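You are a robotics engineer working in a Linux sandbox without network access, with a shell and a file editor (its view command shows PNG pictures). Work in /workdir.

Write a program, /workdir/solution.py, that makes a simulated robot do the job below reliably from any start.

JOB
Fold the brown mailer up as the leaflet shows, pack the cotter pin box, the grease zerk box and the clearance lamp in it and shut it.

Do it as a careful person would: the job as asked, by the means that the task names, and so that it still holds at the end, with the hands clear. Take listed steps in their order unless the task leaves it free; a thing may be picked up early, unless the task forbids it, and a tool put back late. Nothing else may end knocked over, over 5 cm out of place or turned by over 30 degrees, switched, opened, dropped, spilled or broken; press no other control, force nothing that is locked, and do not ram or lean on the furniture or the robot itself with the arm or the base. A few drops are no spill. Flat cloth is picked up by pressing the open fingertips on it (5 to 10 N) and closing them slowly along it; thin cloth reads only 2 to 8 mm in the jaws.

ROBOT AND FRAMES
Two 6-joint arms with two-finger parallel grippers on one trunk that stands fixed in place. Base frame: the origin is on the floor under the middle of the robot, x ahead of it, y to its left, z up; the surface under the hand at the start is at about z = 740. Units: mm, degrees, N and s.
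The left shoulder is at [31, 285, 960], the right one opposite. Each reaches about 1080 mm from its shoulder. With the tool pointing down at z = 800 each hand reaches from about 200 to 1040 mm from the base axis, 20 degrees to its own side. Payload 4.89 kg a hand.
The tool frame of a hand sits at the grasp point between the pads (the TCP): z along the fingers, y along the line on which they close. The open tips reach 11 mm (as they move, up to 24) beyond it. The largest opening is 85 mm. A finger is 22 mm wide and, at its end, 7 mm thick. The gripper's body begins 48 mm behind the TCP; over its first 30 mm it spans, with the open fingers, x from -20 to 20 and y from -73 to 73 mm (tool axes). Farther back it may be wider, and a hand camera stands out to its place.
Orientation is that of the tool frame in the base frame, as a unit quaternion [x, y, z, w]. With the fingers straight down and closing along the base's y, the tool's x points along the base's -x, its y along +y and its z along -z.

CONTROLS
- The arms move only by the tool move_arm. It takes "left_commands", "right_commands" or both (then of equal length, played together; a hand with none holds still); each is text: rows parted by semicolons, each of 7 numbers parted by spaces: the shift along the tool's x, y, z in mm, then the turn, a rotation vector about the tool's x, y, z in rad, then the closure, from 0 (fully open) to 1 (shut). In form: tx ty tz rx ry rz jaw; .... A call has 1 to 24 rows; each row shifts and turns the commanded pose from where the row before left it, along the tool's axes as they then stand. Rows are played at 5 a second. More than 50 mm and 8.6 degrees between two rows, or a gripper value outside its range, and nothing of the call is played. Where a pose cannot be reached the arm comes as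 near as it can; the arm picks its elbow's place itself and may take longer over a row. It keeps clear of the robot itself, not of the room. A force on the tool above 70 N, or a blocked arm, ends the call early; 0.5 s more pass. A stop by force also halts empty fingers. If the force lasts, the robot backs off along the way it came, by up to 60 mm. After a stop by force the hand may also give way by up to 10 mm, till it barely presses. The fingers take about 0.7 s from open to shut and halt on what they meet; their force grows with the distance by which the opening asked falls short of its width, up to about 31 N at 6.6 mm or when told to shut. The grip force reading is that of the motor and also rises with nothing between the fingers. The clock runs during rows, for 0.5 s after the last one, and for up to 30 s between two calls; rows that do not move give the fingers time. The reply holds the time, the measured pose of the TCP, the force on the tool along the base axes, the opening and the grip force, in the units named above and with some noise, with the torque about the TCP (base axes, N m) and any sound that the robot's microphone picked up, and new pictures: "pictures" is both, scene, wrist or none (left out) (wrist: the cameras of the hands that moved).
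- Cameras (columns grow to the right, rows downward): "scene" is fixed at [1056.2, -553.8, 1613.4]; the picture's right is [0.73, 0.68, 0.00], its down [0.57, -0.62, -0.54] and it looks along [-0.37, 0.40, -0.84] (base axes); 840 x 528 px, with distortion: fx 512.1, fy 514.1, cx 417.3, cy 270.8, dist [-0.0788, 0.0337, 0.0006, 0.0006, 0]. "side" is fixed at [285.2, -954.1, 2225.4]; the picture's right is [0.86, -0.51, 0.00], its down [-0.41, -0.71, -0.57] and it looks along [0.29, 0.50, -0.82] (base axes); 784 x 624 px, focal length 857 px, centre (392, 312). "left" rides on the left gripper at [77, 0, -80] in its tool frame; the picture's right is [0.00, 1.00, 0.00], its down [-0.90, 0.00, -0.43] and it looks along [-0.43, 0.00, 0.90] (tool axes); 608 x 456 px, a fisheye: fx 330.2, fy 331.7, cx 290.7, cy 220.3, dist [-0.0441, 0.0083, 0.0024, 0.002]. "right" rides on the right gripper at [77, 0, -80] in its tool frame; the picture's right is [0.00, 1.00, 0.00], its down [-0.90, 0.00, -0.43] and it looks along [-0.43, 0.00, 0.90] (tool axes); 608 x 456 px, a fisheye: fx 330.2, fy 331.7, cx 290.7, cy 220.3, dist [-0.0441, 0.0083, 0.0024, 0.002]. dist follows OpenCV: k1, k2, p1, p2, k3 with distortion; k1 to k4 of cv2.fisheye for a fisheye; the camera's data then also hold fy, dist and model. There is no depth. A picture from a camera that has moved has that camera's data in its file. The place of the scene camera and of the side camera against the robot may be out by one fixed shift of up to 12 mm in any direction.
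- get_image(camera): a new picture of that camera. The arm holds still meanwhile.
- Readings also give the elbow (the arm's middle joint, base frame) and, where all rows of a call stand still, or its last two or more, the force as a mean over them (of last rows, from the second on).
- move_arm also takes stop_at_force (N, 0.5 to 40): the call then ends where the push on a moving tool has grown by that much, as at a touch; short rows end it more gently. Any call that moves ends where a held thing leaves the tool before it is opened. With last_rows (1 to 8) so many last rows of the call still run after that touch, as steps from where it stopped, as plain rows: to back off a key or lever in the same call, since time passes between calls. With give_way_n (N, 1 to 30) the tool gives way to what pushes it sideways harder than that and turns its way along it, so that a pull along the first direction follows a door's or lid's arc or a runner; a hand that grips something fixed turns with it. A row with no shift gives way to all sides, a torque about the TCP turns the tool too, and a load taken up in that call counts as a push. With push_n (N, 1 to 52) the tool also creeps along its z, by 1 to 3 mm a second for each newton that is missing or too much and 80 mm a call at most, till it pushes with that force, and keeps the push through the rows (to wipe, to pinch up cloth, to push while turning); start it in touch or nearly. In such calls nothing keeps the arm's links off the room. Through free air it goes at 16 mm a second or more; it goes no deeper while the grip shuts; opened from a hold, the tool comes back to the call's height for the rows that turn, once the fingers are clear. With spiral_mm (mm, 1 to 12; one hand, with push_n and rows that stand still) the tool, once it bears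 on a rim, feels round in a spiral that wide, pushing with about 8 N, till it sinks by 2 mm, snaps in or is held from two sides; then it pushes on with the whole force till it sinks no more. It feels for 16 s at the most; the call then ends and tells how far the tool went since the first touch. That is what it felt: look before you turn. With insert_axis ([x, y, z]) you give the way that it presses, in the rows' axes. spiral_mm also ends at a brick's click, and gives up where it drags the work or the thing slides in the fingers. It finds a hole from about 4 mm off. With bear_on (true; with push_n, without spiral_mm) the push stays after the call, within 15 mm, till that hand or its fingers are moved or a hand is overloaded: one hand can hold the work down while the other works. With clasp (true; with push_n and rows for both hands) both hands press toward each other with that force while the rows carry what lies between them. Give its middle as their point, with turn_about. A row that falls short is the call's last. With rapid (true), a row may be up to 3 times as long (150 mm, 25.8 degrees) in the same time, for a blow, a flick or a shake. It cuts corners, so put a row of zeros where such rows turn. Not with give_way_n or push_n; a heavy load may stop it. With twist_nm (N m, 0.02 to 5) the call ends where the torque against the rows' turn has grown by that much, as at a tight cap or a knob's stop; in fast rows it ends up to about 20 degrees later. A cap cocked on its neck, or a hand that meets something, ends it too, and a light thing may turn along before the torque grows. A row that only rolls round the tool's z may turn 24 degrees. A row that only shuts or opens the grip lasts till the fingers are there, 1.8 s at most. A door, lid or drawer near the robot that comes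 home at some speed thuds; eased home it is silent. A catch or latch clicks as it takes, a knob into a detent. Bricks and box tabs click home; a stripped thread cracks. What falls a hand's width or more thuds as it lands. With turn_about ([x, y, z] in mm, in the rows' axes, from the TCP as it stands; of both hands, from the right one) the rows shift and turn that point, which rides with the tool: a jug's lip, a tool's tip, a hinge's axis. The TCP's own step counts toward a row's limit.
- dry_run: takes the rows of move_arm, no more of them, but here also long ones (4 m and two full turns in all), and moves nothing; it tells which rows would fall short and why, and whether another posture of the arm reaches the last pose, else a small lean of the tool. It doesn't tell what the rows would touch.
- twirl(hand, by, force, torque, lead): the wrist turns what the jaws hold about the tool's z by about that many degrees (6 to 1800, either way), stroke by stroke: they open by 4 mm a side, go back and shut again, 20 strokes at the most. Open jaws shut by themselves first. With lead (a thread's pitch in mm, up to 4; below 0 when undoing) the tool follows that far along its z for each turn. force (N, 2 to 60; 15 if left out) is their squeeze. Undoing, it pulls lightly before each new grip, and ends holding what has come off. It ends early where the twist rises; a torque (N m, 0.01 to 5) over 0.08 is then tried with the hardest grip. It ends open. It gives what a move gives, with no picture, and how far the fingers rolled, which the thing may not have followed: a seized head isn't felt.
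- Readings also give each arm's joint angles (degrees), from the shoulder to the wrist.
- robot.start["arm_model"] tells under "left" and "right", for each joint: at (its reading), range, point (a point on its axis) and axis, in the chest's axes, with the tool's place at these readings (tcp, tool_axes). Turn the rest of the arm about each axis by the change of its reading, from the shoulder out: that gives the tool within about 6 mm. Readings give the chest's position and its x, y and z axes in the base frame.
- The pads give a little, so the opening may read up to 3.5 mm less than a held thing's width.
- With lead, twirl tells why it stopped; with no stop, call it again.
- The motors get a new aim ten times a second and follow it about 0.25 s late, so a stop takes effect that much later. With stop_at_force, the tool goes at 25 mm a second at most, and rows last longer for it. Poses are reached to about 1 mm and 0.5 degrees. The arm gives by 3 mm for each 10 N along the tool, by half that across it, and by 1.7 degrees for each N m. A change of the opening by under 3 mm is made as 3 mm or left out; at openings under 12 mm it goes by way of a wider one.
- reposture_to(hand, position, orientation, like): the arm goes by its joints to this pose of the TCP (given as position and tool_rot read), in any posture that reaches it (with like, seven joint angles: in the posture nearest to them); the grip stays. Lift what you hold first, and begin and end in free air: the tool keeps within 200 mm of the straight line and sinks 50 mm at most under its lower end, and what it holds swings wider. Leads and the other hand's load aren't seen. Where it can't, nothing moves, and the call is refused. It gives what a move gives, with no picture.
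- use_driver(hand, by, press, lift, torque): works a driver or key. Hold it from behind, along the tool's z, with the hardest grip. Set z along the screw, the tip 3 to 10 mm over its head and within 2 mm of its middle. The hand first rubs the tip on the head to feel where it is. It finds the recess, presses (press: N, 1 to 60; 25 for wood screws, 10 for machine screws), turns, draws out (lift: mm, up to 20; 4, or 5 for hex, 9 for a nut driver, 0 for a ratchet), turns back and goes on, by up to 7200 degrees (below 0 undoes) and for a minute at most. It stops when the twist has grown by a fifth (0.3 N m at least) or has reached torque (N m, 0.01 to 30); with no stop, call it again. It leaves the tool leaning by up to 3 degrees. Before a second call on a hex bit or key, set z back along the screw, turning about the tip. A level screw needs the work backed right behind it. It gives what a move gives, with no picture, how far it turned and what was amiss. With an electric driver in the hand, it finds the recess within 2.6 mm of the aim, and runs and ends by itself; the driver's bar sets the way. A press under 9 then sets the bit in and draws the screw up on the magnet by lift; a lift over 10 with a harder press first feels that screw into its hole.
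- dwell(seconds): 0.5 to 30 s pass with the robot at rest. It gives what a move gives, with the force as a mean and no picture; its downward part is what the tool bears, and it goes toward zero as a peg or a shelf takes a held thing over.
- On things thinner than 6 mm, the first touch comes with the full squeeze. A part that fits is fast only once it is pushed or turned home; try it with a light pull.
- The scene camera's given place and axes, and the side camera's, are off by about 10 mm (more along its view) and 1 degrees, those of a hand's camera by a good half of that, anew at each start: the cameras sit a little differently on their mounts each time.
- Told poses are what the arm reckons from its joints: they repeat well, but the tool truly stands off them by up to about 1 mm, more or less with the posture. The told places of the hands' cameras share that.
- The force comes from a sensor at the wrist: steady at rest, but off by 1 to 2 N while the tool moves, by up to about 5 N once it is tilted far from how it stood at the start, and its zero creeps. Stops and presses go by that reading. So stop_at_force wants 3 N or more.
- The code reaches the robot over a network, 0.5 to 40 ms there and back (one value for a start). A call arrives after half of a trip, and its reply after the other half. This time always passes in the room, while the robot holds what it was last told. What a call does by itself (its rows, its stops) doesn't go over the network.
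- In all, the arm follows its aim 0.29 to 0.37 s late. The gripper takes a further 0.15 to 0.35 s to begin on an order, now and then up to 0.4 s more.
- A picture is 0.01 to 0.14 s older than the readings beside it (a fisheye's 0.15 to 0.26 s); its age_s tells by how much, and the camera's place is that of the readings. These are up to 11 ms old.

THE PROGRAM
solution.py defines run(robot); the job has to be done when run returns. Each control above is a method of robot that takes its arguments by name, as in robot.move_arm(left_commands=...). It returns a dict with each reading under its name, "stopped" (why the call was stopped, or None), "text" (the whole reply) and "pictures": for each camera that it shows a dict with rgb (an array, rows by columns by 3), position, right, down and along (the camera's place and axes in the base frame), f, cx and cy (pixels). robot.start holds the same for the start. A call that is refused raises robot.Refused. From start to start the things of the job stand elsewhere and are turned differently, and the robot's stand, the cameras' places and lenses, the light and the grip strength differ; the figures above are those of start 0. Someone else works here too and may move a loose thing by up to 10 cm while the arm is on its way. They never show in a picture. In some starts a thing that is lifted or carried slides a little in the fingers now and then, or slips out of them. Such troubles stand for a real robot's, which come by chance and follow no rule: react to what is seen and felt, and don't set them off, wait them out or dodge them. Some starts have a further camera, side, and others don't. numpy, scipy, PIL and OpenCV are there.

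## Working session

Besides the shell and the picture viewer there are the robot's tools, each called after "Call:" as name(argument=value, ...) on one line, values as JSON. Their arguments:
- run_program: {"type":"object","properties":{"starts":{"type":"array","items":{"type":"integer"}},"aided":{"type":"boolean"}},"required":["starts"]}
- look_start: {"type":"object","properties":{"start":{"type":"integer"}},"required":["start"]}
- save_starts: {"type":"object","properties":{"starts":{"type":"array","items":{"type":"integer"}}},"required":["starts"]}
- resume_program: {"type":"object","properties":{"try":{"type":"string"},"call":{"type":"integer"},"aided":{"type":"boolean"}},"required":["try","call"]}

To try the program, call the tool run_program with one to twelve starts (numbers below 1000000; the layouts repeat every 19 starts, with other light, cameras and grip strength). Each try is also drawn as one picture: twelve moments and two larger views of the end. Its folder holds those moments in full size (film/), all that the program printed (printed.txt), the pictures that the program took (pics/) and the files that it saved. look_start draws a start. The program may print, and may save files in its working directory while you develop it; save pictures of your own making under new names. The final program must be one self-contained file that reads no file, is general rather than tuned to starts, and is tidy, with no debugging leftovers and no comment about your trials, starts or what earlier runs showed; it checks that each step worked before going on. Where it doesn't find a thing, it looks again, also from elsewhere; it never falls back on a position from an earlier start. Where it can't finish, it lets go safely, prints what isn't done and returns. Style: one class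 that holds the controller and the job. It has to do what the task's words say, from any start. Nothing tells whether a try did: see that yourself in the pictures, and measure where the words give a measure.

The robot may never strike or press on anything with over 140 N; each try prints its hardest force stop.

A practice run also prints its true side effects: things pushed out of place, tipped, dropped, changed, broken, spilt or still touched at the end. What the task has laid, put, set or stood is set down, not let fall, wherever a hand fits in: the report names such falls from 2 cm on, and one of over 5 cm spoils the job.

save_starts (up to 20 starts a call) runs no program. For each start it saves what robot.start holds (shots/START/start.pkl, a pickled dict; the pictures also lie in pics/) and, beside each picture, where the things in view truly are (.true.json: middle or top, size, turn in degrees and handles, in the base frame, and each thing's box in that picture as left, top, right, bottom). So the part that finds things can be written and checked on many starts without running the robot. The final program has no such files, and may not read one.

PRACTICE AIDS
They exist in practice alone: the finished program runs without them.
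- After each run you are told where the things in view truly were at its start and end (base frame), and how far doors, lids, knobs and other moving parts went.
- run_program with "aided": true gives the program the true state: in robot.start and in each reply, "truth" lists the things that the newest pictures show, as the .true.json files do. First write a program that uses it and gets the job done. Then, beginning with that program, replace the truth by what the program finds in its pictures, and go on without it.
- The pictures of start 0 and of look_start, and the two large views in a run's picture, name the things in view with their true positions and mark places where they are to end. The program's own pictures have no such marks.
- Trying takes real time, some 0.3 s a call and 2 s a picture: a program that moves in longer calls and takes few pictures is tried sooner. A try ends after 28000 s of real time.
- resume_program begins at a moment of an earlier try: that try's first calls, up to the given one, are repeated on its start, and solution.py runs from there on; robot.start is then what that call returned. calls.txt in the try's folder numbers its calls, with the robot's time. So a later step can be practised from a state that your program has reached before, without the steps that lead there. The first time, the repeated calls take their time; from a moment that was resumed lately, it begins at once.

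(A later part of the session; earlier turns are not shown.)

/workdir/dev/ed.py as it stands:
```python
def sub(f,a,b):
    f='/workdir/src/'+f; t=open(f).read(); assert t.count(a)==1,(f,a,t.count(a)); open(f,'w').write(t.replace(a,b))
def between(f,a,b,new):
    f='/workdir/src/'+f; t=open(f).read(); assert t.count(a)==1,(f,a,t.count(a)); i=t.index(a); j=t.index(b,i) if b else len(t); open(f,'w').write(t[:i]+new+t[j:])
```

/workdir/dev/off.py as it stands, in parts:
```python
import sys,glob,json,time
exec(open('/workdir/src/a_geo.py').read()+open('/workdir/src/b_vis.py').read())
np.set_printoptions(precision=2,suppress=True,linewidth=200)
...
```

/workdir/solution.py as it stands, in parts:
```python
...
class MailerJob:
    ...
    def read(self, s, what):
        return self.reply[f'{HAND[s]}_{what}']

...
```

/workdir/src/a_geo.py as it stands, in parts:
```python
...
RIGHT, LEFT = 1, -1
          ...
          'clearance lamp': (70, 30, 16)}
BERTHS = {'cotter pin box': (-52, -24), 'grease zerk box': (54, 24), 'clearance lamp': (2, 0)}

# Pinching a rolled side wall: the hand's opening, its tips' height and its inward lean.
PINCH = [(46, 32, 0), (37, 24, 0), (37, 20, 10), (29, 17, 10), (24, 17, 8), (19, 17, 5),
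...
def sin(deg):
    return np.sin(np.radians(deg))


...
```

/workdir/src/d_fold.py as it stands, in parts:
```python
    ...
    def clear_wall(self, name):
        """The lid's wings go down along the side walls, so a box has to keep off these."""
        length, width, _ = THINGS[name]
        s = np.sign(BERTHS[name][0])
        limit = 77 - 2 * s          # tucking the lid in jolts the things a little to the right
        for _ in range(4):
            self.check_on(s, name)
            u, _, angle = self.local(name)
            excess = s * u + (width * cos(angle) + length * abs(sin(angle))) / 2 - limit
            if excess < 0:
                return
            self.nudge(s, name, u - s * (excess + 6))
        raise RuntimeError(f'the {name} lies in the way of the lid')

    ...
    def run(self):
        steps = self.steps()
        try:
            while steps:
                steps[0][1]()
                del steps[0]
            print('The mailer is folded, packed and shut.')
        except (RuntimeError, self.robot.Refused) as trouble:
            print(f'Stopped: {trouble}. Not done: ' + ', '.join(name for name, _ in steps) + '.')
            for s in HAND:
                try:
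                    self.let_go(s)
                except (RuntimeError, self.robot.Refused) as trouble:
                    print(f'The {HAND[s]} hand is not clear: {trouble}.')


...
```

Call:
run_program(starts=[5003,18,6000,6001,6002,6003], aided=false)

```text
start 5003: the program ran to its end; ended at 740 s after 405 calls; force stops 0; side effects: none; picture: runs/070_start5003/film.png
truly, at the start (base frame, mm): brown mailer middle [601.0, 14.0, 741.0], turned -109.0 degrees; cotter pin box middle [846.0, 347.0, 748.0], turned 67.0 degrees; brown mailer inside top [605.0, 12.0, 743.0], turned -109.0 degrees; grease zerk box middle [563.0, 270.0, 748.0], turned 14.0 degrees; clearance lamp middle [763.0, -427.0, 748.0], turned 5.0 degrees; brown mailer right wall top middle [545.0, -152.0, 741.0], turned to 0.0 degrees (shut 90.0, open 0.0); brown mailer right outer wall middle [558.0, -114.0, 741.0], turned to -0.0 degrees (shut 90.0, open 0.0); brown mailer right back ear middle [649.0, -129.0, 741.0], turned to 0.0 degrees (shut 90.0, open 0.0); brown mailer right inner wall middle [533.0, -189.0, 741.0], turned to 0.0 degrees (shut 90.0, open 0.0); brown mailer left front ear middle [552.0, 157.0, 741.0], turned to -0.0 degrees (shut 90.0, open 0.0); brown mailer left inner wall middle [669.0, 217.0, 741.0], turned to 0.0 degrees (shut 90.0, open 0.0); brown mailer left wall top middle [657.0, 179.0, 741.0], turned to 0.0 degrees (shut 90.0, open 0.0); brown mailer right front ear middle [476.0, -71.0, 741.0], turned to -0.0 degrees (shut 90.0, open 0.0); brown mailer left outer wall middle [644.0, 142.0, 741.0], turned to -0.0 degrees (shut 90.0, open 0.0); brown mailer right lid wing middle [739.0, -153.0, 741.0], turned to 0.0 degrees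 (shut 90.0, open 0.0); brown mailer back wall middle [689.0, -16.0, 741.0], turned to -0.0 degrees (shut 90.0, open 0.0)
truly, at the end (base frame, mm): brown mailer middle [571.0, 33.0, 741.0], turned -87.0 degrees; cotter pin box middle [573.0, 79.0, 751.0], turned 3.0 degrees; brown mailer inside top [575.0, 33.0, 743.0], turned -87.0 degrees; grease zerk box middle [579.0, -19.0, 751.0], turned 0.0 degrees; clearance lamp middle [574.0, 30.0, 751.0], turned 3.0 degrees; brown mailer left wall top middle [566.0, 128.0, 814.0], turned to 93.3 degrees (shut 90.0, open 0.0); brown mailer right wall top middle [576.0, -62.0, 814.0], turned to 93.4 degrees (shut 90.0, open 0.0); brown mailer left front ear middle [535.0, 126.0, 777.0], turned to 89.5 degrees (shut 90.0, open 0.0); brown mailer right front ear middle [545.0, -64.0, 777.0], turned to 89.5 degrees (shut 90.0, open 0.0); brown mailer left outer wall middle [566.0, 131.0, 778.0], turned to 89.6 degrees (shut 90.0, open 0.0); brown mailer right outer wall middle [576.0, -66.0, 778.0], turned to 89.6 degrees (shut 90.0, open 0.0); brown mailer left inner wall middle [567.0, 124.0, 778.0], turned to 86.2 degrees (shut 90.0, open 0.0); brown mailer right inner wall middle [576.0, -59.0, 778.0], turned to 86.0 degrees (shut 90.0, open 0.0); brown mailer left lid wing middle [569.0, 120.0, 785.0], turned to 90.1 degrees (shut 90.0, open 0.0); brown mailer right lid wing middle [578.0, -54.0, 785.0], turned to 90.6 degrees (shut 90.0, open 0.0); brown mailer left back ear middle [597.0, 129.0, 776.0], turned to 89.5 degrees (shut 90.0, open 0.0)
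truly, parts that move: brown mailer right wall top turns from 90 (shut) to 0 (open) degrees: 0 at the start, 0 to 98.4 on the way, 93.4 at the end; brown mailer right outer wall turns from 90 (shut) to 0 (open) degrees: -0 at the start, -0.1 to 90.4 on the way, 89.6 at the end; brown mailer right back ear turns from 90 (shut) to 0 (open) degrees: 0 at the start, -36.8 to 154.8 on the way, 89.5 at the end; brown mailer right inner wall turns from 90 (shut) to 0 (open) degrees: 0 at the start, 0 to 109.5 on the way, 86 at the end; brown mailer left front ear turns from 90 (shut) to 0 (open) degrees: -0 at the start, -18.4 to 155.8 on the way, 89.5 at the end; brown mailer left inner wall turns from 90 (shut) to 0 (open) degrees: 0 at the start, 0 to 109.4 on the way, 86.2 at the end; brown mailer left wall top turns from 90 (shut) to 0 (open) degrees: 0 at the start, -0.6 to 99.2 on the way, 93.3 at the end; brown mailer right front ear turns from 90 (shut) to 0 (open) degrees: -0 at the start, -18.4 to 157.4 on the way, 89.5 at the end
DONE 405

start 18: the program ran to its end; ended at 741 s after 401 calls; force stops 0; side effects: none; picture: runs/070_start18/film.png
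truly, at the start (base frame, mm): brown mailer middle [726.0, -74.0, 741.0], turned -118.0 degrees; cotter pin box middle [757.0, 344.0, 748.0], turned -49.0 degrees; brown mailer inside top [729.0, -76.0, 743.0], turned -118.0 degrees; grease zerk box middle [652.0, 309.0, 748.0], turned -47.0 degrees; clearance lamp middle [762.0, -362.0, 748.0], turned -118.0 degrees; brown mailer right inner wall middle [626.0, -263.0, 741.0], turned to 0.0 degrees (shut 90.0, open 0.0); brown mailer right wall top middle [644.0, -228.0, 741.0], turned to 0.0 degrees (shut 90.0, open 0.0); brown mailer right outer wall middle [663.0, -193.0, 741.0], turned to -0.0 degrees (shut 90.0, open 0.0); brown mailer right back ear middle [751.0, -223.0, 741.0], turned to 0.0 degrees (shut 90.0, open 0.0); brown mailer right front ear middle [589.0, -137.0, 741.0], turned to -0.0 degrees (shut 90.0, open 0.0); brown mailer left front ear middle [701.0, 75.0, 741.0], turned to -0.0 degrees (shut 90.0, open 0.0); brown mailer right lid wing middle [835.0, -260.0, 741.0], turned to 0.0 degrees (shut 90.0, open 0.0); brown mailer front wall middle [644.0, -30.0, 741.0], turned to -0.0 degrees (shut 90.0, open 0.0); brown mailer back wall middle [808.0, -117.0, 741.0], turned to -0.0 degrees (shut 90.0, open 0.0); brown mailer left wall top middle [807.0, 81.0, 741.0], turned to 0.0 degrees (shut 90.0, open 0.0); brown mailer left inner wall middle [826.0, 116.0, 741.0], turned to 0.0 degrees (shut 90.0, open 0.0)
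truly, at the end (base frame, mm): brown mailer middle [619.0, -67.0, 741.0], turned -88.0 degrees; cotter pin box middle [624.0, -13.0, 751.0], turned 2.0 degrees; brown mailer inside top [623.0, -67.0, 743.0], turned -88.0 degrees; grease zerk box middle [627.0, -112.0, 751.0], turned 3.0 degrees; clearance lamp middle [623.0, -70.0, 751.0], turned -177.0 degrees; brown mailer left wall top middle [615.0, 28.0, 814.0], turned to 91.7 degrees (shut 90.0, open 0.0); brown mailer right wall top middle [623.0, -162.0, 814.0], turned to 93.0 degrees (shut 90.0, open 0.0); brown mailer left front ear middle [583.0, 27.0, 777.0], turned to 89.5 degrees (shut 90.0, open 0.0); brown mailer left outer wall middle [615.0, 31.0, 778.0], turned to 89.6 degrees (shut 90.0, open 0.0); brown mailer right front ear middle [591.0, -164.0, 777.0], turned to 89.5 degrees (shut 90.0, open 0.0); brown mailer right outer wall middle [623.0, -166.0, 778.0], turned to 89.6 degrees (shut 90.0, open 0.0); brown mailer left inner wall middle [615.0, 24.0, 778.0], turned to 87.7 degrees (shut 90.0, open 0.0); brown mailer left lid wing middle [617.0, 20.0, 785.0], turned to 90.3 degrees (shut 90.0, open 0.0); brown mailer right inner wall middle [623.0, -158.0, 778.0], turned to 86.4 degrees (shut 90.0, open 0.0); brown mailer right lid wing middle [625.0, -153.0, 785.0], turned to 92.2 degrees (shut 90.0, open 0.0); brown mailer left back ear middle [645.0, 29.0, 776.0], turned to 89.5 degrees (shut 90.0, open 0.0)
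truly, parts that move: brown mailer right inner wall turns from 90 (shut) to 0 (open) degrees: 0 at the start, 0 to 110.2 on the way, 86.4 at the end; brown mailer right wall top turns from 90 (shut) to 0 (open) degrees: 0 at the start, 0 to 99 on the way, 93 at the end; brown mailer right outer wall turns from 90 (shut) to 0 (open) degrees: -0 at the start, -0 to 90.4 on the way, 89.6 at the end; brown mailer right back ear turns from 90 (shut) to 0 (open) degrees: 0 at the start, -36.2 to 155.1 on the way, 89.5 at the end; brown mailer right front ear turns from 90 (shut) to 0 (open) degrees: -0 at the start, -20.5 to 157.6 on the way, 89.5 at the end; brown mailer left front ear turns from 90 (shut) to 0 (open) degrees: -0 at the start, -20.5 to 154.8 on the way, 89.5 at the end; brown mailer right lid wing turns from 90 (shut) to 0 (open) degrees: 0 at the start, 0 to 162.1 on the way, 92.2 at the end; brown mailer front wall turns from 90 (shut) to 0 (open) degrees: -0 at the start, -4.7 to 145.4 on the way, 89.3 at the end
DONE 401

start 6000: the program ran to its end; ended at 740 s after 401 calls; force stops 0; side effects: none; picture: runs/070_start6000/film.png
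truly, at the start (base frame, mm): brown mailer middle [672.0, 52.0, 741.0], turned -64.0 degrees; cotter pin box middle [794.0, 530.0, 748.0], turned -58.0 degrees; brown mailer inside top [676.0, 54.0, 743.0], turned -64.0 degrees; grease zerk box middle [713.0, 303.0, 748.0], turned 77.0 degrees; clearance lamp middle [668.0, -198.0, 748.0], turned -12.0 degrees; brown mailer left lid wing middle [786.0, 237.0, 741.0], turned to 0.0 degrees (shut 90.0, open 0.0); brown mailer left inner wall middle [577.0, 244.0, 741.0], turned to 0.0 degrees (shut 90.0, open 0.0); brown mailer left back ear middle [701.0, 201.0, 741.0], turned to 0.0 degrees (shut 90.0, open 0.0); brown mailer right front ear middle [644.0, -96.0, 741.0], turned to -0.0 degrees (shut 90.0, open 0.0); brown mailer left wall top middle [594.0, 209.0, 741.0], turned to 0.0 degrees (shut 90.0, open 0.0); brown mailer front wall middle [589.0, 11.0, 741.0], turned to -0.0 degrees (shut 90.0, open 0.0); brown mailer left outer wall middle [612.0, 173.0, 741.0], turned to -0.0 degrees (shut 90.0, open 0.0); brown mailer right outer wall middle [732.0, -68.0, 741.0], turned to -0.0 degrees (shut 90.0, open 0.0); brown mailer right wall top middle [750.0, -104.0, 741.0], turned to 0.0 degrees (shut 90.0, open 0.0); brown mailer right inner wall middle [767.0, -139.0, 741.0], turned to 0.0 degrees (shut 90.0, open 0.0); brown mailer left front ear middle [536.0, 119.0, 741.0], turned to -0.0 degrees (shut 90.0, open 0.0)
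truly, at the end (base frame, mm): brown mailer middle [616.0, -3.0, 741.0], turned -86.0 degrees; cotter pin box middle [620.0, 48.0, 751.0], turned 3.0 degrees; brown mailer inside top [620.0, -2.0, 743.0], turned -86.0 degrees; grease zerk box middle [625.0, -54.0, 751.0], turned 2.0 degrees; clearance lamp middle [622.0, -6.0, 751.0], turned 4.0 degrees; brown mailer left wall top middle [610.0, 92.0, 815.0], turned to 90.2 degrees (shut 90.0, open 0.0); brown mailer right wall top middle [623.0, -98.0, 814.0], turned to 93.4 degrees (shut 90.0, open 0.0); brown mailer left front ear middle [578.0, 90.0, 777.0], turned to 89.5 degrees (shut 90.0, open 0.0); brown mailer left outer wall middle [610.0, 96.0, 778.0], turned to 89.6 degrees (shut 90.0, open 0.0); brown mailer right front ear middle [591.0, -100.0, 777.0], turned to 89.5 degrees (shut 90.0, open 0.0); brown mailer right outer wall middle [623.0, -101.0, 778.0], turned to 89.6 degrees (shut 90.0, open 0.0); brown mailer left inner wall middle [610.0, 89.0, 779.0], turned to 89.2 degrees (shut 90.0, open 0.0); brown mailer left lid wing middle [613.0, 84.0, 785.0], turned to 91.6 degrees (shut 90.0, open 0.0); brown mailer right inner wall middle [623.0, -94.0, 778.0], turned to 86.1 degrees (shut 90.0, open 0.0); brown mailer right lid wing middle [624.0, -88.0, 785.0], turned to 92.6 degrees (shut 90.0, open 0.0); brown mailer left back ear middle [640.0, 94.0, 776.0], turned to 89.5 degrees (shut 90.0, open 0.0)
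truly, parts that move: brown mailer left lid wing turns from 90 (shut) to 0 (open) degrees: 0 at the start, 0 to 159.6 on the way, 91.6 at the end; brown mailer left inner wall turns from 90 (shut) to 0 (open) degrees: 0 at the start, 0 to 109.6 on the way, 89.2 at the end; brown mailer left back ear turns from 90 (shut) to 0 (open) degrees: 0 at the start, -39.3 to 158.7 on the way, 89.5 at the end; brown mailer right front ear turns from 90 (shut) to 0 (open) degrees: -0 at the start, -18.9 to 158.1 on the way, 89.5 at the end; brown mailer left wall top turns from 90 (shut) to 0 (open) degrees: 0 at the start, -0.6 to 99.3 on the way, 90.2 at the end; brown mailer front wall turns from 90 (shut) to 0 (open) degrees: -0 at the start, -4.6 to 144.8 on the way, 89.3 at the end; brown mailer left outer wall turns from 90 (shut) to 0 (open) degrees: -0 at the start, -0.3 to 90.4 on the way, 89.6 at the end; brown mailer right outer wall turns from 90 (shut) to 0 (open) degrees: -0 at the start, -0.2 to 90.4 on the way, 89.6 at the end
DONE 401

start 6001: the program ran to its end; ended at 688 s after 368 calls; force stops 0; side effects: none; picture: runs/070_start6001/film.png
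truly, at the start (base frame, mm): brown mailer middle [655.0, 54.0, 741.0], turned -89.0 degrees; cotter pin box middle [787.0, 277.0, 748.0], turned 83.0 degrees; brown mailer inside top [659.0, 54.0, 743.0], turned -89.0 degrees; grease zerk box middle [645.0, 369.0, 748.0], turned -153.0 degrees; clearance lamp middle [621.0, -373.0, 748.0], turned 118.0 degrees; brown mailer left inner wall middle [651.0, 268.0, 741.0], turned to 0.0 degrees (shut 90.0, open 0.0); brown mailer left wall top middle [652.0, 229.0, 741.0], turned to 0.0 degrees (shut 90.0, open 0.0); brown mailer left outer wall middle [652.0, 189.0, 741.0], turned to -0.0 degrees (shut 90.0, open 0.0); brown mailer right front ear middle [565.0, -67.0, 741.0], turned to -0.0 degrees (shut 90.0, open 0.0); brown mailer left front ear middle [561.0, 173.0, 741.0], turned to -0.0 degrees (shut 90.0, open 0.0); brown mailer right wall top middle [658.0, -120.0, 741.0], turned to 0.0 degrees (shut 90.0, open 0.0); brown mailer right inner wall middle [658.0, -160.0, 741.0], turned to 0.0 degrees (shut 90.0, open 0.0); brown mailer right outer wall middle [657.0, -81.0, 741.0], turned to -0.0 degrees (shut 90.0, open 0.0); brown mailer left back ear middle [744.0, 176.0, 741.0], turned to 0.0 degrees (shut 90.0, open 0.0); brown mailer front wall middle [562.0, 53.0, 741.0], turned to -0.0 degrees (shut 90.0, open 0.0); brown mailer right back ear middle [748.0, -64.0, 741.0], turned to 0.0 degrees (shut 90.0, open 0.0)
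truly, at the end (base frame, mm): brown mailer middle [569.0, 60.0, 741.0], turned -85.0 degrees; cotter pin box middle [574.0, 111.0, 751.0], turned 5.0 degrees; brown mailer inside top [573.0, 61.0, 743.0], turned -85.0 degrees; grease zerk box middle [579.0, 14.0, 751.0], turned -176.0 degrees; clearance lamp middle [573.0, 58.0, 751.0], turned -175.0 degrees; brown mailer left wall top middle [561.0, 155.0, 814.0], turned to 93.4 degrees (shut 90.0, open 0.0); brown mailer right wall top middle [577.0, -35.0, 814.0], turned to 93.2 degrees (shut 90.0, open 0.0); brown mailer left front ear middle [530.0, 152.0, 777.0], turned to 89.5 degrees (shut 90.0, open 0.0); brown mailer left outer wall middle [561.0, 158.0, 778.0], turned to 89.6 degrees (shut 90.0, open 0.0); brown mailer right front ear middle [545.0, -37.0, 777.0], turned to 89.5 degrees (shut 90.0, open 0.0); brown mailer right outer wall middle [577.0, -38.0, 778.0], turned to 89.6 degrees (shut 90.0, open 0.0); brown mailer left inner wall middle [562.0, 151.0, 778.0], turned to 86.0 degrees (shut 90.0, open 0.0); brown mailer left lid wing middle [564.0, 146.0, 785.0], turned to 92.0 degrees (shut 90.0, open 0.0); brown mailer right inner wall middle [576.0, -31.0, 778.0], turned to 86.2 degrees (shut 90.0, open 0.0); brown mailer right lid wing middle [578.0, -26.0, 785.0], turned to 91.4 degrees (shut 90.0, open 0.0); brown mailer left back ear middle [592.0, 157.0, 776.0], turned to 89.5 degrees (shut 90.0, open 0.0)
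truly, parts that move: brown mailer left inner wall turns from 90 (shut) to 0 (open) degrees: 0 at the start, 0 to 102.1 on the way, 86 at the end; brown mailer left wall top turns from 90 (shut) to 0 (open) degrees: 0 at the start, -0.6 to 99.2 on the way, 93.4 at the end; brown mailer left outer wall turns from 90 (shut) to 0 (open) degrees: -0 at the start, -0.2 to 90.3 on the way, 89.6 at the end; brown mailer right front ear turns from 90 (shut) to 0 (open) degrees: -0 at the start, -16.9 to 155.3 on the way, 89.5 at the end; brown mailer left front ear turns from 90 (shut) to 0 (open) degrees: -0 at the start, -16.9 to 155.9 on the way, 89.5 at the end; brown mailer right wall top turns from 90 (shut) to 0 (open) degrees: 0 at the start, 0 to 98.8 on the way, 93.2 at the end; brown mailer right inner wall turns from 90 (shut) to 0 (open) degrees: 0 at the start, 0 to 101 on the way, 86.2 at the end; brown mailer right outer wall turns from 90 (shut) to 0 (open) degrees: -0 at the start, -0.1 to 90.4 on the way, 89.6 at the end
DONE 368

start 6002: the program ran to its end; ended at 766 s after 414 calls; force stops 0; side effects: none; picture: runs/070_start6002/film.png
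truly, at the start (base frame, mm): brown mailer middle [701.0, -71.0, 741.0], turned -111.0 degrees; cotter pin box middle [867.0, 188.0, 748.0], turned 50.0 degrees; brown mailer inside top [705.0, -72.0, 743.0], turned -111.0 degrees; grease zerk box middle [645.0, 184.0, 748.0], turned -155.0 degrees; clearance lamp middle [769.0, -443.0, 748.0], turned 24.0 degrees; brown mailer right inner wall middle [624.0, -270.0, 741.0], turned to 0.0 degrees (shut 90.0, open 0.0); brown mailer right wall top middle [638.0, -234.0, 741.0], turned to 0.0 degrees (shut 90.0, open 0.0); brown mailer right outer wall middle [653.0, -197.0, 741.0], turned to -0.0 degrees (shut 90.0, open 0.0); brown mailer right back ear middle [743.0, -216.0, 741.0], turned to 0.0 degrees (shut 90.0, open 0.0); brown mailer right front ear middle [573.0, -150.0, 741.0], turned to -0.0 degrees (shut 90.0, open 0.0); brown mailer right lid wing middle [832.0, -244.0, 741.0], turned to 0.0 degrees (shut 90.0, open 0.0); brown mailer left front ear middle [660.0, 74.0, 741.0], turned to -0.0 degrees (shut 90.0, open 0.0); brown mailer back wall middle [788.0, -105.0, 741.0], turned to -0.0 degrees (shut 90.0, open 0.0); brown mailer front wall middle [615.0, -37.0, 741.0], turned to -0.0 degrees (shut 90.0, open 0.0); brown mailer lid middle [873.0, -138.0, 741.0], turned to -0.0 degrees (shut 90.0, open 0.0); brown mailer left wall top middle [765.0, 92.0, 741.0], turned to 0.0 degrees (shut 90.0, open 0.0)
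truly, at the end (base frame, mm): brown mailer middle [627.0, -60.0, 741.0], turned -88.0 degrees; cotter pin box middle [630.0, -9.0, 751.0], turned 2.0 degrees; grease zerk box middle [634.0, -113.0, 751.0], turned -178.0 degrees; clearance lamp middle [628.0, -66.0, 751.0], turned 1.0 degrees; brown mailer left wall top middle [624.0, 35.0, 814.0], turned to 93.1 degrees (shut 90.0, open 0.0); brown mailer right wall top middle [630.0, -155.0, 814.0], turned to 93.7 degrees (shut 90.0, open 0.0); brown mailer left front ear middle [593.0, 34.0, 777.0], turned to 89.5 degrees (shut 90.0, open 0.0); brown mailer left outer wall middle [624.0, 38.0, 778.0], turned to 89.6 degrees (shut 90.0, open 0.0); brown mailer right front ear middle [599.0, -156.0, 777.0], turned to 89.5 degrees (shut 90.0, open 0.0); brown mailer right outer wall middle [630.0, -159.0, 778.0], turned to 89.6 degrees (shut 90.0, open 0.0); brown mailer left inner wall middle [624.0, 31.0, 778.0], turned to 86.4 degrees (shut 90.0, open 0.0); brown mailer left lid wing middle [627.0, 27.0, 785.0], turned to 89.2 degrees (shut 90.0, open 0.0); brown mailer right inner wall middle [630.0, -152.0, 778.0], turned to 85.7 degrees (shut 90.0, open 0.0); brown mailer right lid wing middle [632.0, -147.0, 785.0], turned to 90.2 degrees (shut 90.0, open 0.0); brown mailer left back ear middle [655.0, 36.0, 776.0], turned to 89.5 degrees (shut 90.0, open 0.0); brown mailer right back ear middle [661.0, -154.0, 776.0], turned to 89.5 degrees (shut 90.0, open 0.0)
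truly, parts that move: brown mailer right inner wall turns from 90 (shut) to 0 (open) degrees: 0 at the start, 0 to 109.9 on the way, 85.7 at the end; brown mailer right wall top turns from 90 (shut) to 0 (open) degrees: 0 at the start, -0.1 to 99.3 on the way, 93.7 at the end; brown mailer right outer wall turns from 90 (shut) to 0 (open) degrees: -0 at the start, -0 to 90.4 on the way, 89.6 at the end; brown mailer right back ear turns from 90 (shut) to 0 (open) degrees: 0 at the start, -40.3 to 158.2 on the way, 89.5 at the end; brown mailer right front ear turns from 90 (shut) to 0 (open) degrees: -0 at the start, -20.7 to 155.1 on the way, 89.5 at the end; brown mailer right lid wing turns from 90 (shut) to 0 (open) degrees: 0 at the start, -0.3 to 157.5 on the way, 90.2 at the end; brown mailer left front ear turns from 90 (shut) to 0 (open) degrees: -0 at the start, -20.7 to 156.3 on the way, 89.5 at the end; brown mailer back wall turns from 90 (shut) to 0 (open) degrees: -0 at the start, -1.9 to 151.3 on the way, 91 at the end
DONE 414

start 6003: the program ran to its end; ended at 721 s after 376 calls; force stops 0; side effects: none; picture: runs/070_start6003/film.png
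truly, at the start (base frame, mm): brown mailer middle [726.0, -74.0, 741.0], turned -118.0 degrees; cotter pin box middle [757.0, 344.0, 748.0], turned -49.0 degrees; brown mailer inside top [729.0, -76.0, 743.0], turned -118.0 degrees; grease zerk box middle [652.0, 309.0, 748.0], turned -47.0 degrees; clearance lamp middle [762.0, -362.0, 748.0], turned -118.0 degrees; brown mailer right inner wall middle [626.0, -263.0, 741.0], turned to 0.0 degrees (shut 90.0, open 0.0); brown mailer right wall top middle [644.0, -228.0, 741.0], turned to 0.0 degrees (shut 90.0, open 0.0); brown mailer right front ear middle [589.0, -137.0, 741.0], turned to -0.0 degrees (shut 90.0, open 0.0); brown mailer right outer wall middle [663.0, -193.0, 741.0], turned to -0.0 degrees (shut 90.0, open 0.0); brown mailer right back ear middle [751.0, -223.0, 741.0], turned to 0.0 degrees (shut 90.0, open 0.0); brown mailer front wall middle [644.0, -30.0, 741.0], turned to -0.0 degrees (shut 90.0, open 0.0); brown mailer left front ear middle [701.0, 75.0, 741.0], turned to -0.0 degrees (shut 90.0, open 0.0); brown mailer right lid wing middle [835.0, -260.0, 741.0], turned to 0.0 degrees (shut 90.0, open 0.0); brown mailer back wall middle [808.0, -117.0, 741.0], turned to -0.0 degrees (shut 90.0, open 0.0); brown mailer left wall top middle [807.0, 81.0, 741.0], turned to 0.0 degrees (shut 90.0, open 0.0); brown mailer left inner wall middle [826.0, 116.0, 741.0], turned to 0.0 degrees (shut 90.0, open 0.0)
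truly, at the end (base frame, mm): brown mailer middle [619.0, -54.0, 741.0], turned -90.0 degrees; cotter pin box middle [624.0, -8.0, 751.0], turned 0.0 degrees; brown mailer inside top [623.0, -54.0, 743.0], turned -90.0 degrees; grease zerk box middle [622.0, -108.0, 751.0], turned 1.0 degrees; clearance lamp middle [623.0, -54.0, 751.0], turned -180.0 degrees; brown mailer right wall top middle [620.0, -150.0, 814.0], turned to 93.1 degrees (shut 90.0, open 0.0); brown mailer left wall top middle [619.0, 41.0, 814.0], turned to 93.5 degrees (shut 90.0, open 0.0); brown mailer right front ear middle [588.0, -150.0, 777.0], turned to 89.5 degrees (shut 90.0, open 0.0); brown mailer right outer wall middle [620.0, -153.0, 778.0], turned to 89.6 degrees (shut 90.0, open 0.0); brown mailer left front ear middle [587.0, 41.0, 777.0], turned to 89.5 degrees (shut 90.0, open 0.0); brown mailer left outer wall middle [619.0, 44.0, 778.0], turned to 89.6 degrees (shut 90.0, open 0.0); brown mailer right inner wall middle [620.0, -146.0, 778.0], turned to 86.3 degrees (shut 90.0, open 0.0); brown mailer right lid wing middle [622.0, -141.0, 785.0], turned to 91.3 degrees (shut 90.0, open 0.0); brown mailer left inner wall middle [619.0, 37.0, 778.0], turned to 85.9 degrees (shut 90.0, open 0.0); brown mailer left lid wing middle [621.0, 33.0, 785.0], turned to 89.4 degrees (shut 90.0, open 0.0); brown mailer right back ear middle [651.0, -149.0, 776.0], turned to 89.5 degrees (shut 90.0, open 0.0)
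truly, parts that move: brown mailer right inner wall turns from 90 (shut) to 0 (open) degrees: 0 at the start, 0 to 110.5 on the way, 86.3 at the end; brown mailer right wall top turns from 90 (shut) to 0 (open) degrees: 0 at the start, 0 to 99.2 on the way, 93.1 at the end; brown mailer right front ear turns from 90 (shut) to 0 (open) degrees: -0 at the start, -17.3 to 157.7 on the way, 89.5 at the end; brown mailer right outer wall turns from 90 (shut) to 0 (open) degrees: -0 at the start, -0 to 90.4 on the way, 89.6 at the end; brown mailer right back ear turns from 90 (shut) to 0 (open) degrees: 0 at the start, -40.3 to 156.7 on the way, 89.5 at the end; brown mailer front wall turns from 90 (shut) to 0 (open) degrees: -0 at the start, -4.7 to 144.2 on the way, 89.3 at the end; brown mailer left front ear turns from 90 (shut) to 0 (open) degrees: -0 at the start, -17.3 to 156.2 on the way, 89.5 at the end; brown mailer right lid wing turns from 90 (shut) to 0 (open) degrees: 0 at the start, -0.1 to 159.7 on the way, 91.3 at the end
DONE 376
```

```bash
cd /workdir; for d in runs/070*; do echo $d $(grep -c pinch_side $d/log.txt) pinch, $(grep -c "regain_side" $d/log.txt) regain, $(grep -c "loc FAIL" $d/log.txt) fail, $(grep -c nudge $d/log.txt) nudge, $(grep -c "heard" $d/log.txt) heard; grep -E "spot" $d/log.txt | awk '$5>20 && $5<45 || $5>60 || $5=="None"' | cut -c1-100;  grep -B1 "left the tool" $d/log.txt | grep -E "carry|lower"; done; grep -h "pick/grip" runs/070*/log.txt | awk '{print $(NF-1),$NF}' | tr '\n' ';'; echo; grep -h "# .*loc ok" runs/067*/log.txt runs/070*/log.txt | grep -E " 0\.(5|6[0-4])" | cut -c1-140
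```

```text
runs/070_start18 36 pinch, 0 regain, 0 fail, 6 nudge, 2 heard
# 249 spot grease None [0. 0. 0.] 
# 256 spot grease 232 [-170.4   -3.3    0.1] 
# 341 spot grease 44 [42.6  5.1 -2.7] 
245 t464 bring/carry l [612.9  90.7 853.4] F[ 0.5  0.4 -1.1] w39.1 f0.1
runs/070_start5003 36 pinch, 0 regain, 0 fail, 12 nudge, 2 heard
runs/070_start6000 32 pinch, 0 regain, 0 fail, 6 nudge, 2 heard
# 12 spot cleara 89 [ 172.5 -184.7  -38.5] 
runs/070_start6001 34 pinch, 0 regain, 0 fail, 6 nudge, 2 heard
runs/070_start6002 32 pinch, 0 regain, 0 fail, 6 nudge, 2 heard
runs/070_start6003 33 pinch, 0 regain, 0 fail, 6 nudge, 2 heard
w47.6 f13.3;w43.5 f13.5;w43.5 f13.3;w29.9 f19.6;w45.6 f26.4;w47.6 f15.3;w43.5 f14.9;w29.9 f18.4;w29.9 f17.3;w47.6 f10.6;w43.7 f10.2;w29.9 f16.6;w48.0 f14.1;w43.9 f13.7;w30.0 f17.1;w43.2 f17.6;w47.3 f17.7;w43.7 f16.0;w29.9 f19.3;w47.2 f14.4;w43.3 f14.1;w30.0 f17.7;
# 4 loc ok [ 804.7  104.7 -211.1] 0.63  
# 18 loc ok [ 697.1  121.7 -183. ] 0.61  
# 39 loc ok [ 610.7   66.9 -103. ] 0.53  
# 53 loc ok [620.8  50.7 -90.6] 0.55  
# 122 loc ok [626.2  57.9 -88. ] 0.64  Fr110/? Ba89/? Li2/?
# 184 loc ok [626.   60.4 -86.9] 0.63  Ba91/? Li-1/?
# 58 loc ok [572.4 -69.9 -90.8] 0.63  
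```

```bash
cd /workdir/dev; cat > /tmp/e.py <<'E'
from ed import *
sub('d_fold.py',"""        limit = 77 - 2 * s          # tucking the lid in jolts the things a little to the right
""","")
sub('d_fold.py',"""abs(sin(angle))) / 2 - limit""","""abs(sin(angle))) / 2 - WING_ROOM[s]""")
sub('a_geo.py',"""'clearance lamp': (2, 0)}
""","""'clearance lamp': (2, 0)}
WING_ROOM = {RIGHT: 75, LEFT: 79}   # how far from the middle a box may reach and clear the wing
""")
sub('d_fold.py',"""        except (RuntimeError, self.robot.Refused) as trouble:
            print(f'Stopped""","""        except Exception as trouble:    # whatever went wrong, the hands have to let go
            print(f'Stopped""")
sub('d_fold.py',"""        s = np.sign(BERTHS[name][0])
""","""        s = RIGHT if BERTHS[name][0] > 0 else LEFT
""")
E
python3 - < /tmp/e.py; cd ..; awk 'length>100' src/*.py; cat src/*.py > solution.py; python3 -m py_compile solution.py; cp solution.py dev/sol_v3.py
python3 - <<'E'
import ast,re
t=open('/workdir/solution.py').read(); m=ast.parse(t)
names=[n.name for n in ast.walk(m) if isinstance(n,(ast.FunctionDef,ast.ClassDef))]+[x.id for n in m.body if isinstance(n,ast.Assign) for x in ast.walk(n.targets[0]) if isinstance(x,ast.Name)]
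print('unused:',[n for n in names if len(re.findall(r'\b'+n+r'\b',t))<2])
print([l for l in t.split('\n') if re.search(r'truth|open\(|pickle|print',l)])
print(len(t.split('\n')))
E
```

```text
unused: ['__init__']
['    """A point on a panel\'s printed face, and that face\'s normal."""', 'def footprint(solids, corner=(MAP_X[0], MAP_Y[0]), shape=(len(MAP_X), len(MAP_Y))):', '        free = grow(footprint(solids + mailer_solids(self.pose, {})), 24)', '        return grow(footprint([solid for pose in poses for solid in mailer_solids(pose, {})]', '                if (room & (footprint([thing_solid(name, pose)]) > 0)).any()]', '        places = table_grid(MAP_X, MAP_Y)[~grow(~free | grow(footprint(others), 25), 58)][:, :2]', "            print('The mailer is folded, packed and shut.')", "            print(f'Stopped: {trouble}. Not done: ' + ', '.join(name for name, _ in steps) + '.')", "                    print(f'The {HAND[s]} hand is not clear: {trouble}.')"]
1509
```

Call:
run_program(starts=[7000,7001,7002,7003,7004,7005,7006,7007,7008,7009], aided=false)

```text
start 7000: the program ran to its end; ended at 727 s after 382 calls; force stops 0; side effects: none; picture: runs/071_start7000/film.png
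truly, at the start (base frame, mm): brown mailer middle [711.0, -94.0, 741.0], turned -41.0 degrees; cotter pin box middle [668.0, 356.0, 748.0], turned 68.0 degrees; brown mailer inside top [714.0, -91.0, 743.0], turned -41.0 degrees; grease zerk box middle [792.0, 332.0, 748.0], turned 30.0 degrees; clearance lamp middle [744.0, -331.0, 748.0], turned 33.0 degrees; brown mailer front wall middle [650.0, -164.0, 741.0], turned to 0.0 degrees (shut 90.0, open 0.0); brown mailer left front ear middle [560.0, -84.0, 741.0], turned to -0.0 degrees (shut 90.0, open 0.0); brown mailer right front ear middle [741.0, -242.0, 741.0], turned to -0.0 degrees (shut 90.0, open 0.0); brown mailer left outer wall middle [610.0, -5.0, 741.0], turned to -0.0 degrees (shut 90.0, open 0.0); brown mailer left wall top middle [580.0, 21.0, 741.0], turned to 0.0 degrees (shut 90.0, open 0.0); brown mailer right outer wall middle [812.0, -183.0, 741.0], turned to -0.0 degrees (shut 90.0, open 0.0); brown mailer left inner wall middle [550.0, 47.0, 741.0], turned to 0.0 degrees (shut 90.0, open 0.0); brown mailer back wall middle [773.0, -24.0, 741.0], turned to -0.0 degrees (shut 90.0, open 0.0); brown mailer left back ear middle [681.0, 54.0, 741.0], turned to 0.0 degrees (shut 90.0, open 0.0); brown mailer right wall top middle [842.0, -210.0, 741.0], turned to 0.0 degrees (shut 90.0, open 0.0); brown mailer right back ear middle [862.0, -105.0, 741.0], turned to 0.0 degrees (shut 90.0, open 0.0)
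truly, at the end (base frame, mm): brown mailer middle [622.0, -2.0, 741.0], turned -86.0 degrees; cotter pin box middle [624.0, 49.0, 751.0], turned 4.0 degrees; brown mailer inside top [626.0, -2.0, 743.0], turned -86.0 degrees; grease zerk box middle [632.0, -51.0, 751.0], turned 4.0 degrees; clearance lamp middle [625.0, -5.0, 751.0], turned 4.0 degrees; brown mailer left wall top middle [615.0, 93.0, 814.0], turned to 93.0 degrees (shut 90.0, open 0.0); brown mailer right wall top middle [629.0, -97.0, 814.0], turned to 93.7 degrees (shut 90.0, open 0.0); brown mailer left front ear middle [584.0, 91.0, 777.0], turned to 89.5 degrees (shut 90.0, open 0.0); brown mailer right front ear middle [598.0, -99.0, 777.0], turned to 89.5 degrees (shut 90.0, open 0.0); brown mailer left outer wall middle [615.0, 96.0, 778.0], turned to 89.6 degrees (shut 90.0, open 0.0); brown mailer right outer wall middle [629.0, -100.0, 778.0], turned to 89.6 degrees (shut 90.0, open 0.0); brown mailer left inner wall middle [615.0, 89.0, 778.0], turned to 86.4 degrees (shut 90.0, open 0.0); brown mailer right inner wall middle [629.0, -93.0, 778.0], turned to 85.7 degrees (shut 90.0, open 0.0); brown mailer left lid wing middle [618.0, 84.0, 785.0], turned to 90.9 degrees (shut 90.0, open 0.0); brown mailer right lid wing middle [630.0, -88.0, 785.0], turned to 90.9 degrees (shut 90.0, open 0.0); brown mailer left back ear middle [646.0, 95.0, 776.0], turned to 89.5 degrees (shut 90.0, open 0.0)
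truly, parts that move: brown mailer front wall turns from 90 (shut) to 0 (open) degrees: 0 at the start, -5 to 145 on the way, 89.4 at the end; brown mailer left front ear turns from 90 (shut) to 0 (open) degrees: -0 at the start, -19.3 to 154.2 on the way, 89.5 at the end; brown mailer right front ear turns from 90 (shut) to 0 (open) degrees: -0 at the start, -19.3 to 155.4 on the way, 89.5 at the end; brown mailer left outer wall turns from 90 (shut) to 0 (open) degrees: -0 at the start, -0.2 to 90.3 on the way, 89.6 at the end; brown mailer left wall top turns from 90 (shut) to 0 (open) degrees: 0 at the start, -0.6 to 99.1 on the way, 93 at the end; brown mailer right outer wall turns from 90 (shut) to 0 (open) degrees: -0 at the start, -0 to 90.4 on the way, 89.6 at the end; brown mailer left inner wall turns from 90 (shut) to 0 (open) degrees: 0 at the start, 0 to 110.1 on the way, 86.4 at the end; brown mailer back wall turns from 90 (shut) to 0 (open) degrees: -0 at the start, -1.7 to 150.2 on the way, 91 at the end
The mailer is folded, packed and shut.

start 7001: the program ran to its end; ended at 772 s after 414 calls; force stops 0; side effects: none; picture: runs/071_start7001/film.png
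truly, at the start (base frame, mm): brown mailer middle [683.0, 23.0, 741.0], turned -93.0 degrees; cotter pin box middle [894.0, 235.0, 748.0], turned -47.0 degrees; brown mailer inside top [687.0, 23.0, 743.0], turned -93.0 degrees; grease zerk box middle [662.0, 358.0, 748.0], turned 2.0 degrees; clearance lamp middle [660.0, -393.0, 748.0], turned 71.0 degrees; brown mailer right inner wall middle [672.0, -191.0, 741.0], turned to 0.0 degrees (shut 90.0, open 0.0); brown mailer right front ear middle [585.0, -92.0, 741.0], turned to -0.0 degrees (shut 90.0, open 0.0); brown mailer right wall top middle [674.0, -151.0, 741.0], turned to 0.0 degrees (shut 90.0, open 0.0); brown mailer right outer wall middle [676.0, -112.0, 741.0], turned to -0.0 degrees (shut 90.0, open 0.0); brown mailer left front ear middle [597.0, 148.0, 741.0], turned to -0.0 degrees (shut 90.0, open 0.0); brown mailer left inner wall middle [694.0, 237.0, 741.0], turned to 0.0 degrees (shut 90.0, open 0.0); brown mailer left wall top middle [692.0, 198.0, 741.0], turned to 0.0 degrees (shut 90.0, open 0.0); brown mailer left outer wall middle [690.0, 158.0, 741.0], turned to -0.0 degrees (shut 90.0, open 0.0); brown mailer right back ear middle [768.0, -101.0, 741.0], turned to 0.0 degrees (shut 90.0, open 0.0); brown mailer front wall middle [590.0, 28.0, 741.0], turned to 0.0 degrees (shut 90.0, open 0.0); brown mailer left back ear middle [780.0, 139.0, 741.0], turned to 0.0 degrees (shut 90.0, open 0.0)
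truly, at the end (base frame, mm): brown mailer middle [622.0, 16.0, 741.0], turned -87.0 degrees; cotter pin box middle [623.0, 63.0, 751.0], turned 8.0 degrees; brown mailer inside top [626.0, 16.0, 743.0], turned -87.0 degrees; grease zerk box middle [630.0, -37.0, 751.0], turned 3.0 degrees; clearance lamp middle [623.0, 14.0, 751.0], turned 3.0 degrees; brown mailer left wall top middle [617.0, 111.0, 815.0], turned to 89.6 degrees (shut 90.0, open 0.0); brown mailer right wall top middle [628.0, -79.0, 814.0], turned to 93.6 degrees (shut 90.0, open 0.0); brown mailer left front ear middle [585.0, 109.0, 777.0], turned to 89.5 degrees (shut 90.0, open 0.0); brown mailer right front ear middle [596.0, -81.0, 777.0], turned to 89.5 degrees (shut 90.0, open 0.0); brown mailer left outer wall middle [616.0, 114.0, 778.0], turned to 89.6 degrees (shut 90.0, open 0.0); brown mailer right outer wall middle [628.0, -83.0, 778.0], turned to 89.6 degrees (shut 90.0, open 0.0); brown mailer left inner wall middle [617.0, 107.0, 779.0], turned to 89.8 degrees (shut 90.0, open 0.0); brown mailer right inner wall middle [627.0, -76.0, 778.0], turned to 85.8 degrees (shut 90.0, open 0.0); brown mailer left lid wing middle [619.0, 102.0, 785.0], turned to 91.4 degrees (shut 90.0, open 0.0); brown mailer right lid wing middle [629.0, -71.0, 785.0], turned to 90.9 degrees (shut 90.0, open 0.0); brown mailer right back ear middle [658.0, -78.0, 776.0], turned to 89.5 degrees (shut 90.0, open 0.0)
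truly, parts that move: brown mailer right inner wall turns from 90 (shut) to 0 (open) degrees: 0 at the start, 0 to 110.7 on the way, 85.8 at the end; brown mailer right front ear turns from 90 (shut) to 0 (open) degrees: -0 at the start, -17.5 to 157.9 on the way, 89.5 at the end; brown mailer right wall top turns from 90 (shut) to 0 (open) degrees: 0 at the start, 0 to 99.2 on the way, 93.6 at the end; brown mailer right outer wall turns from 90 (shut) to 0 (open) degrees: -0 at the start, -0.1 to 90.4 on the way, 89.6 at the end; brown mailer left front ear turns from 90 (shut) to 0 (open) degrees: -0 at the start, -17.5 to 153.9 on the way, 89.5 at the end; brown mailer left inner wall turns from 90 (shut) to 0 (open) degrees: 0 at the start, 0 to 110.3 on the way, 89.8 at the end; brown mailer left wall top turns from 90 (shut) to 0 (open) degrees: 0 at the start, -0.6 to 99.1 on the way, 89.6 at the end; brown mailer left outer wall turns from 90 (shut) to 0 (open) degrees: -0 at the start, -0.2 to 90.4 on the way, 89.6 at the end
The mailer is folded, packed and shut.

start 7002: the program ran to its end; ended at 712 s after 374 calls; force stops 0; side effects: none; picture: runs/071_start7002/film.png
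truly, at the start (base frame, mm): brown mailer middle [676.0, -34.0, 741.0], turned -58.0 degrees; cotter pin box middle [632.0, 419.0, 748.0], turned 43.0 degrees; brown mailer inside top [679.0, -32.0, 743.0], turned -58.0 degrees; grease zerk box middle [666.0, 318.0, 748.0], turned -17.0 degrees; clearance lamp middle [771.0, -334.0, 748.0], turned -173.0 degrees; brown mailer left inner wall middle [562.0, 148.0, 741.0], turned to 0.0 degrees (shut 90.0, open 0.0); brown mailer front wall middle [597.0, -83.0, 741.0], turned to -0.0 degrees (shut 90.0, open 0.0); brown mailer right front ear middle [661.0, -184.0, 741.0], turned to -0.0 degrees (shut 90.0, open 0.0); brown mailer left wall top middle [583.0, 115.0, 741.0], turned to 0.0 degrees (shut 90.0, open 0.0); brown mailer left outer wall middle [604.0, 81.0, 741.0], turned to -0.0 degrees (shut 90.0, open 0.0); brown mailer left front ear middle [534.0, 20.0, 741.0], turned to -0.0 degrees (shut 90.0, open 0.0); brown mailer left back ear middle [690.0, 117.0, 741.0], turned to 0.0 degrees (shut 90.0, open 0.0); brown mailer right outer wall middle [747.0, -148.0, 741.0], turned to -0.0 degrees (shut 90.0, open 0.0); brown mailer right wall top middle [768.0, -182.0, 741.0], turned to 0.0 degrees (shut 90.0, open 0.0); brown mailer left lid wing middle [771.0, 160.0, 741.0], turned to 0.0 degrees (shut 90.0, open 0.0); brown mailer right inner wall middle [789.0, -215.0, 741.0], turned to 0.0 degrees (shut 90.0, open 0.0)
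truly, at the end (base frame, mm): brown mailer middle [618.0, -23.0, 741.0], turned -86.0 degrees; brown mailer inside top [622.0, -23.0, 743.0], turned -86.0 degrees; grease zerk box middle [628.0, -73.0, 751.0], turned 4.0 degrees; clearance lamp middle [623.0, -26.0, 751.0], turned -176.0 degrees; brown mailer left wall top middle [611.0, 72.0, 814.0], turned to 92.0 degrees (shut 90.0, open 0.0); brown mailer right wall top middle [625.0, -118.0, 814.0], turned to 93.2 degrees (shut 90.0, open 0.0); brown mailer left front ear middle [579.0, 69.0, 777.0], turned to 89.5 degrees (shut 90.0, open 0.0); brown mailer left outer wall middle [610.0, 75.0, 778.0], turned to 89.6 degrees (shut 90.0, open 0.0); brown mailer right front ear middle [593.0, -121.0, 777.0], turned to 89.5 degrees (shut 90.0, open 0.0); brown mailer right outer wall middle [625.0, -122.0, 778.0], turned to 89.6 degrees (shut 90.0, open 0.0); brown mailer left inner wall middle [611.0, 68.0, 778.0], turned to 87.5 degrees (shut 90.0, open 0.0); brown mailer left lid wing middle [613.0, 63.0, 785.0], turned to 90.4 degrees (shut 90.0, open 0.0); brown mailer right inner wall middle [625.0, -114.0, 778.0], turned to 86.3 degrees (shut 90.0, open 0.0); brown mailer right lid wing middle [626.0, -109.0, 785.0], turned to 92.2 degrees (shut 90.0, open 0.0); brown mailer left back ear middle [641.0, 74.0, 776.0], turned to 89.5 degrees (shut 90.0, open 0.0); brown mailer right back ear middle [655.0, -116.0, 776.0], turned to 89.5 degrees (shut 90.0, open 0.0)
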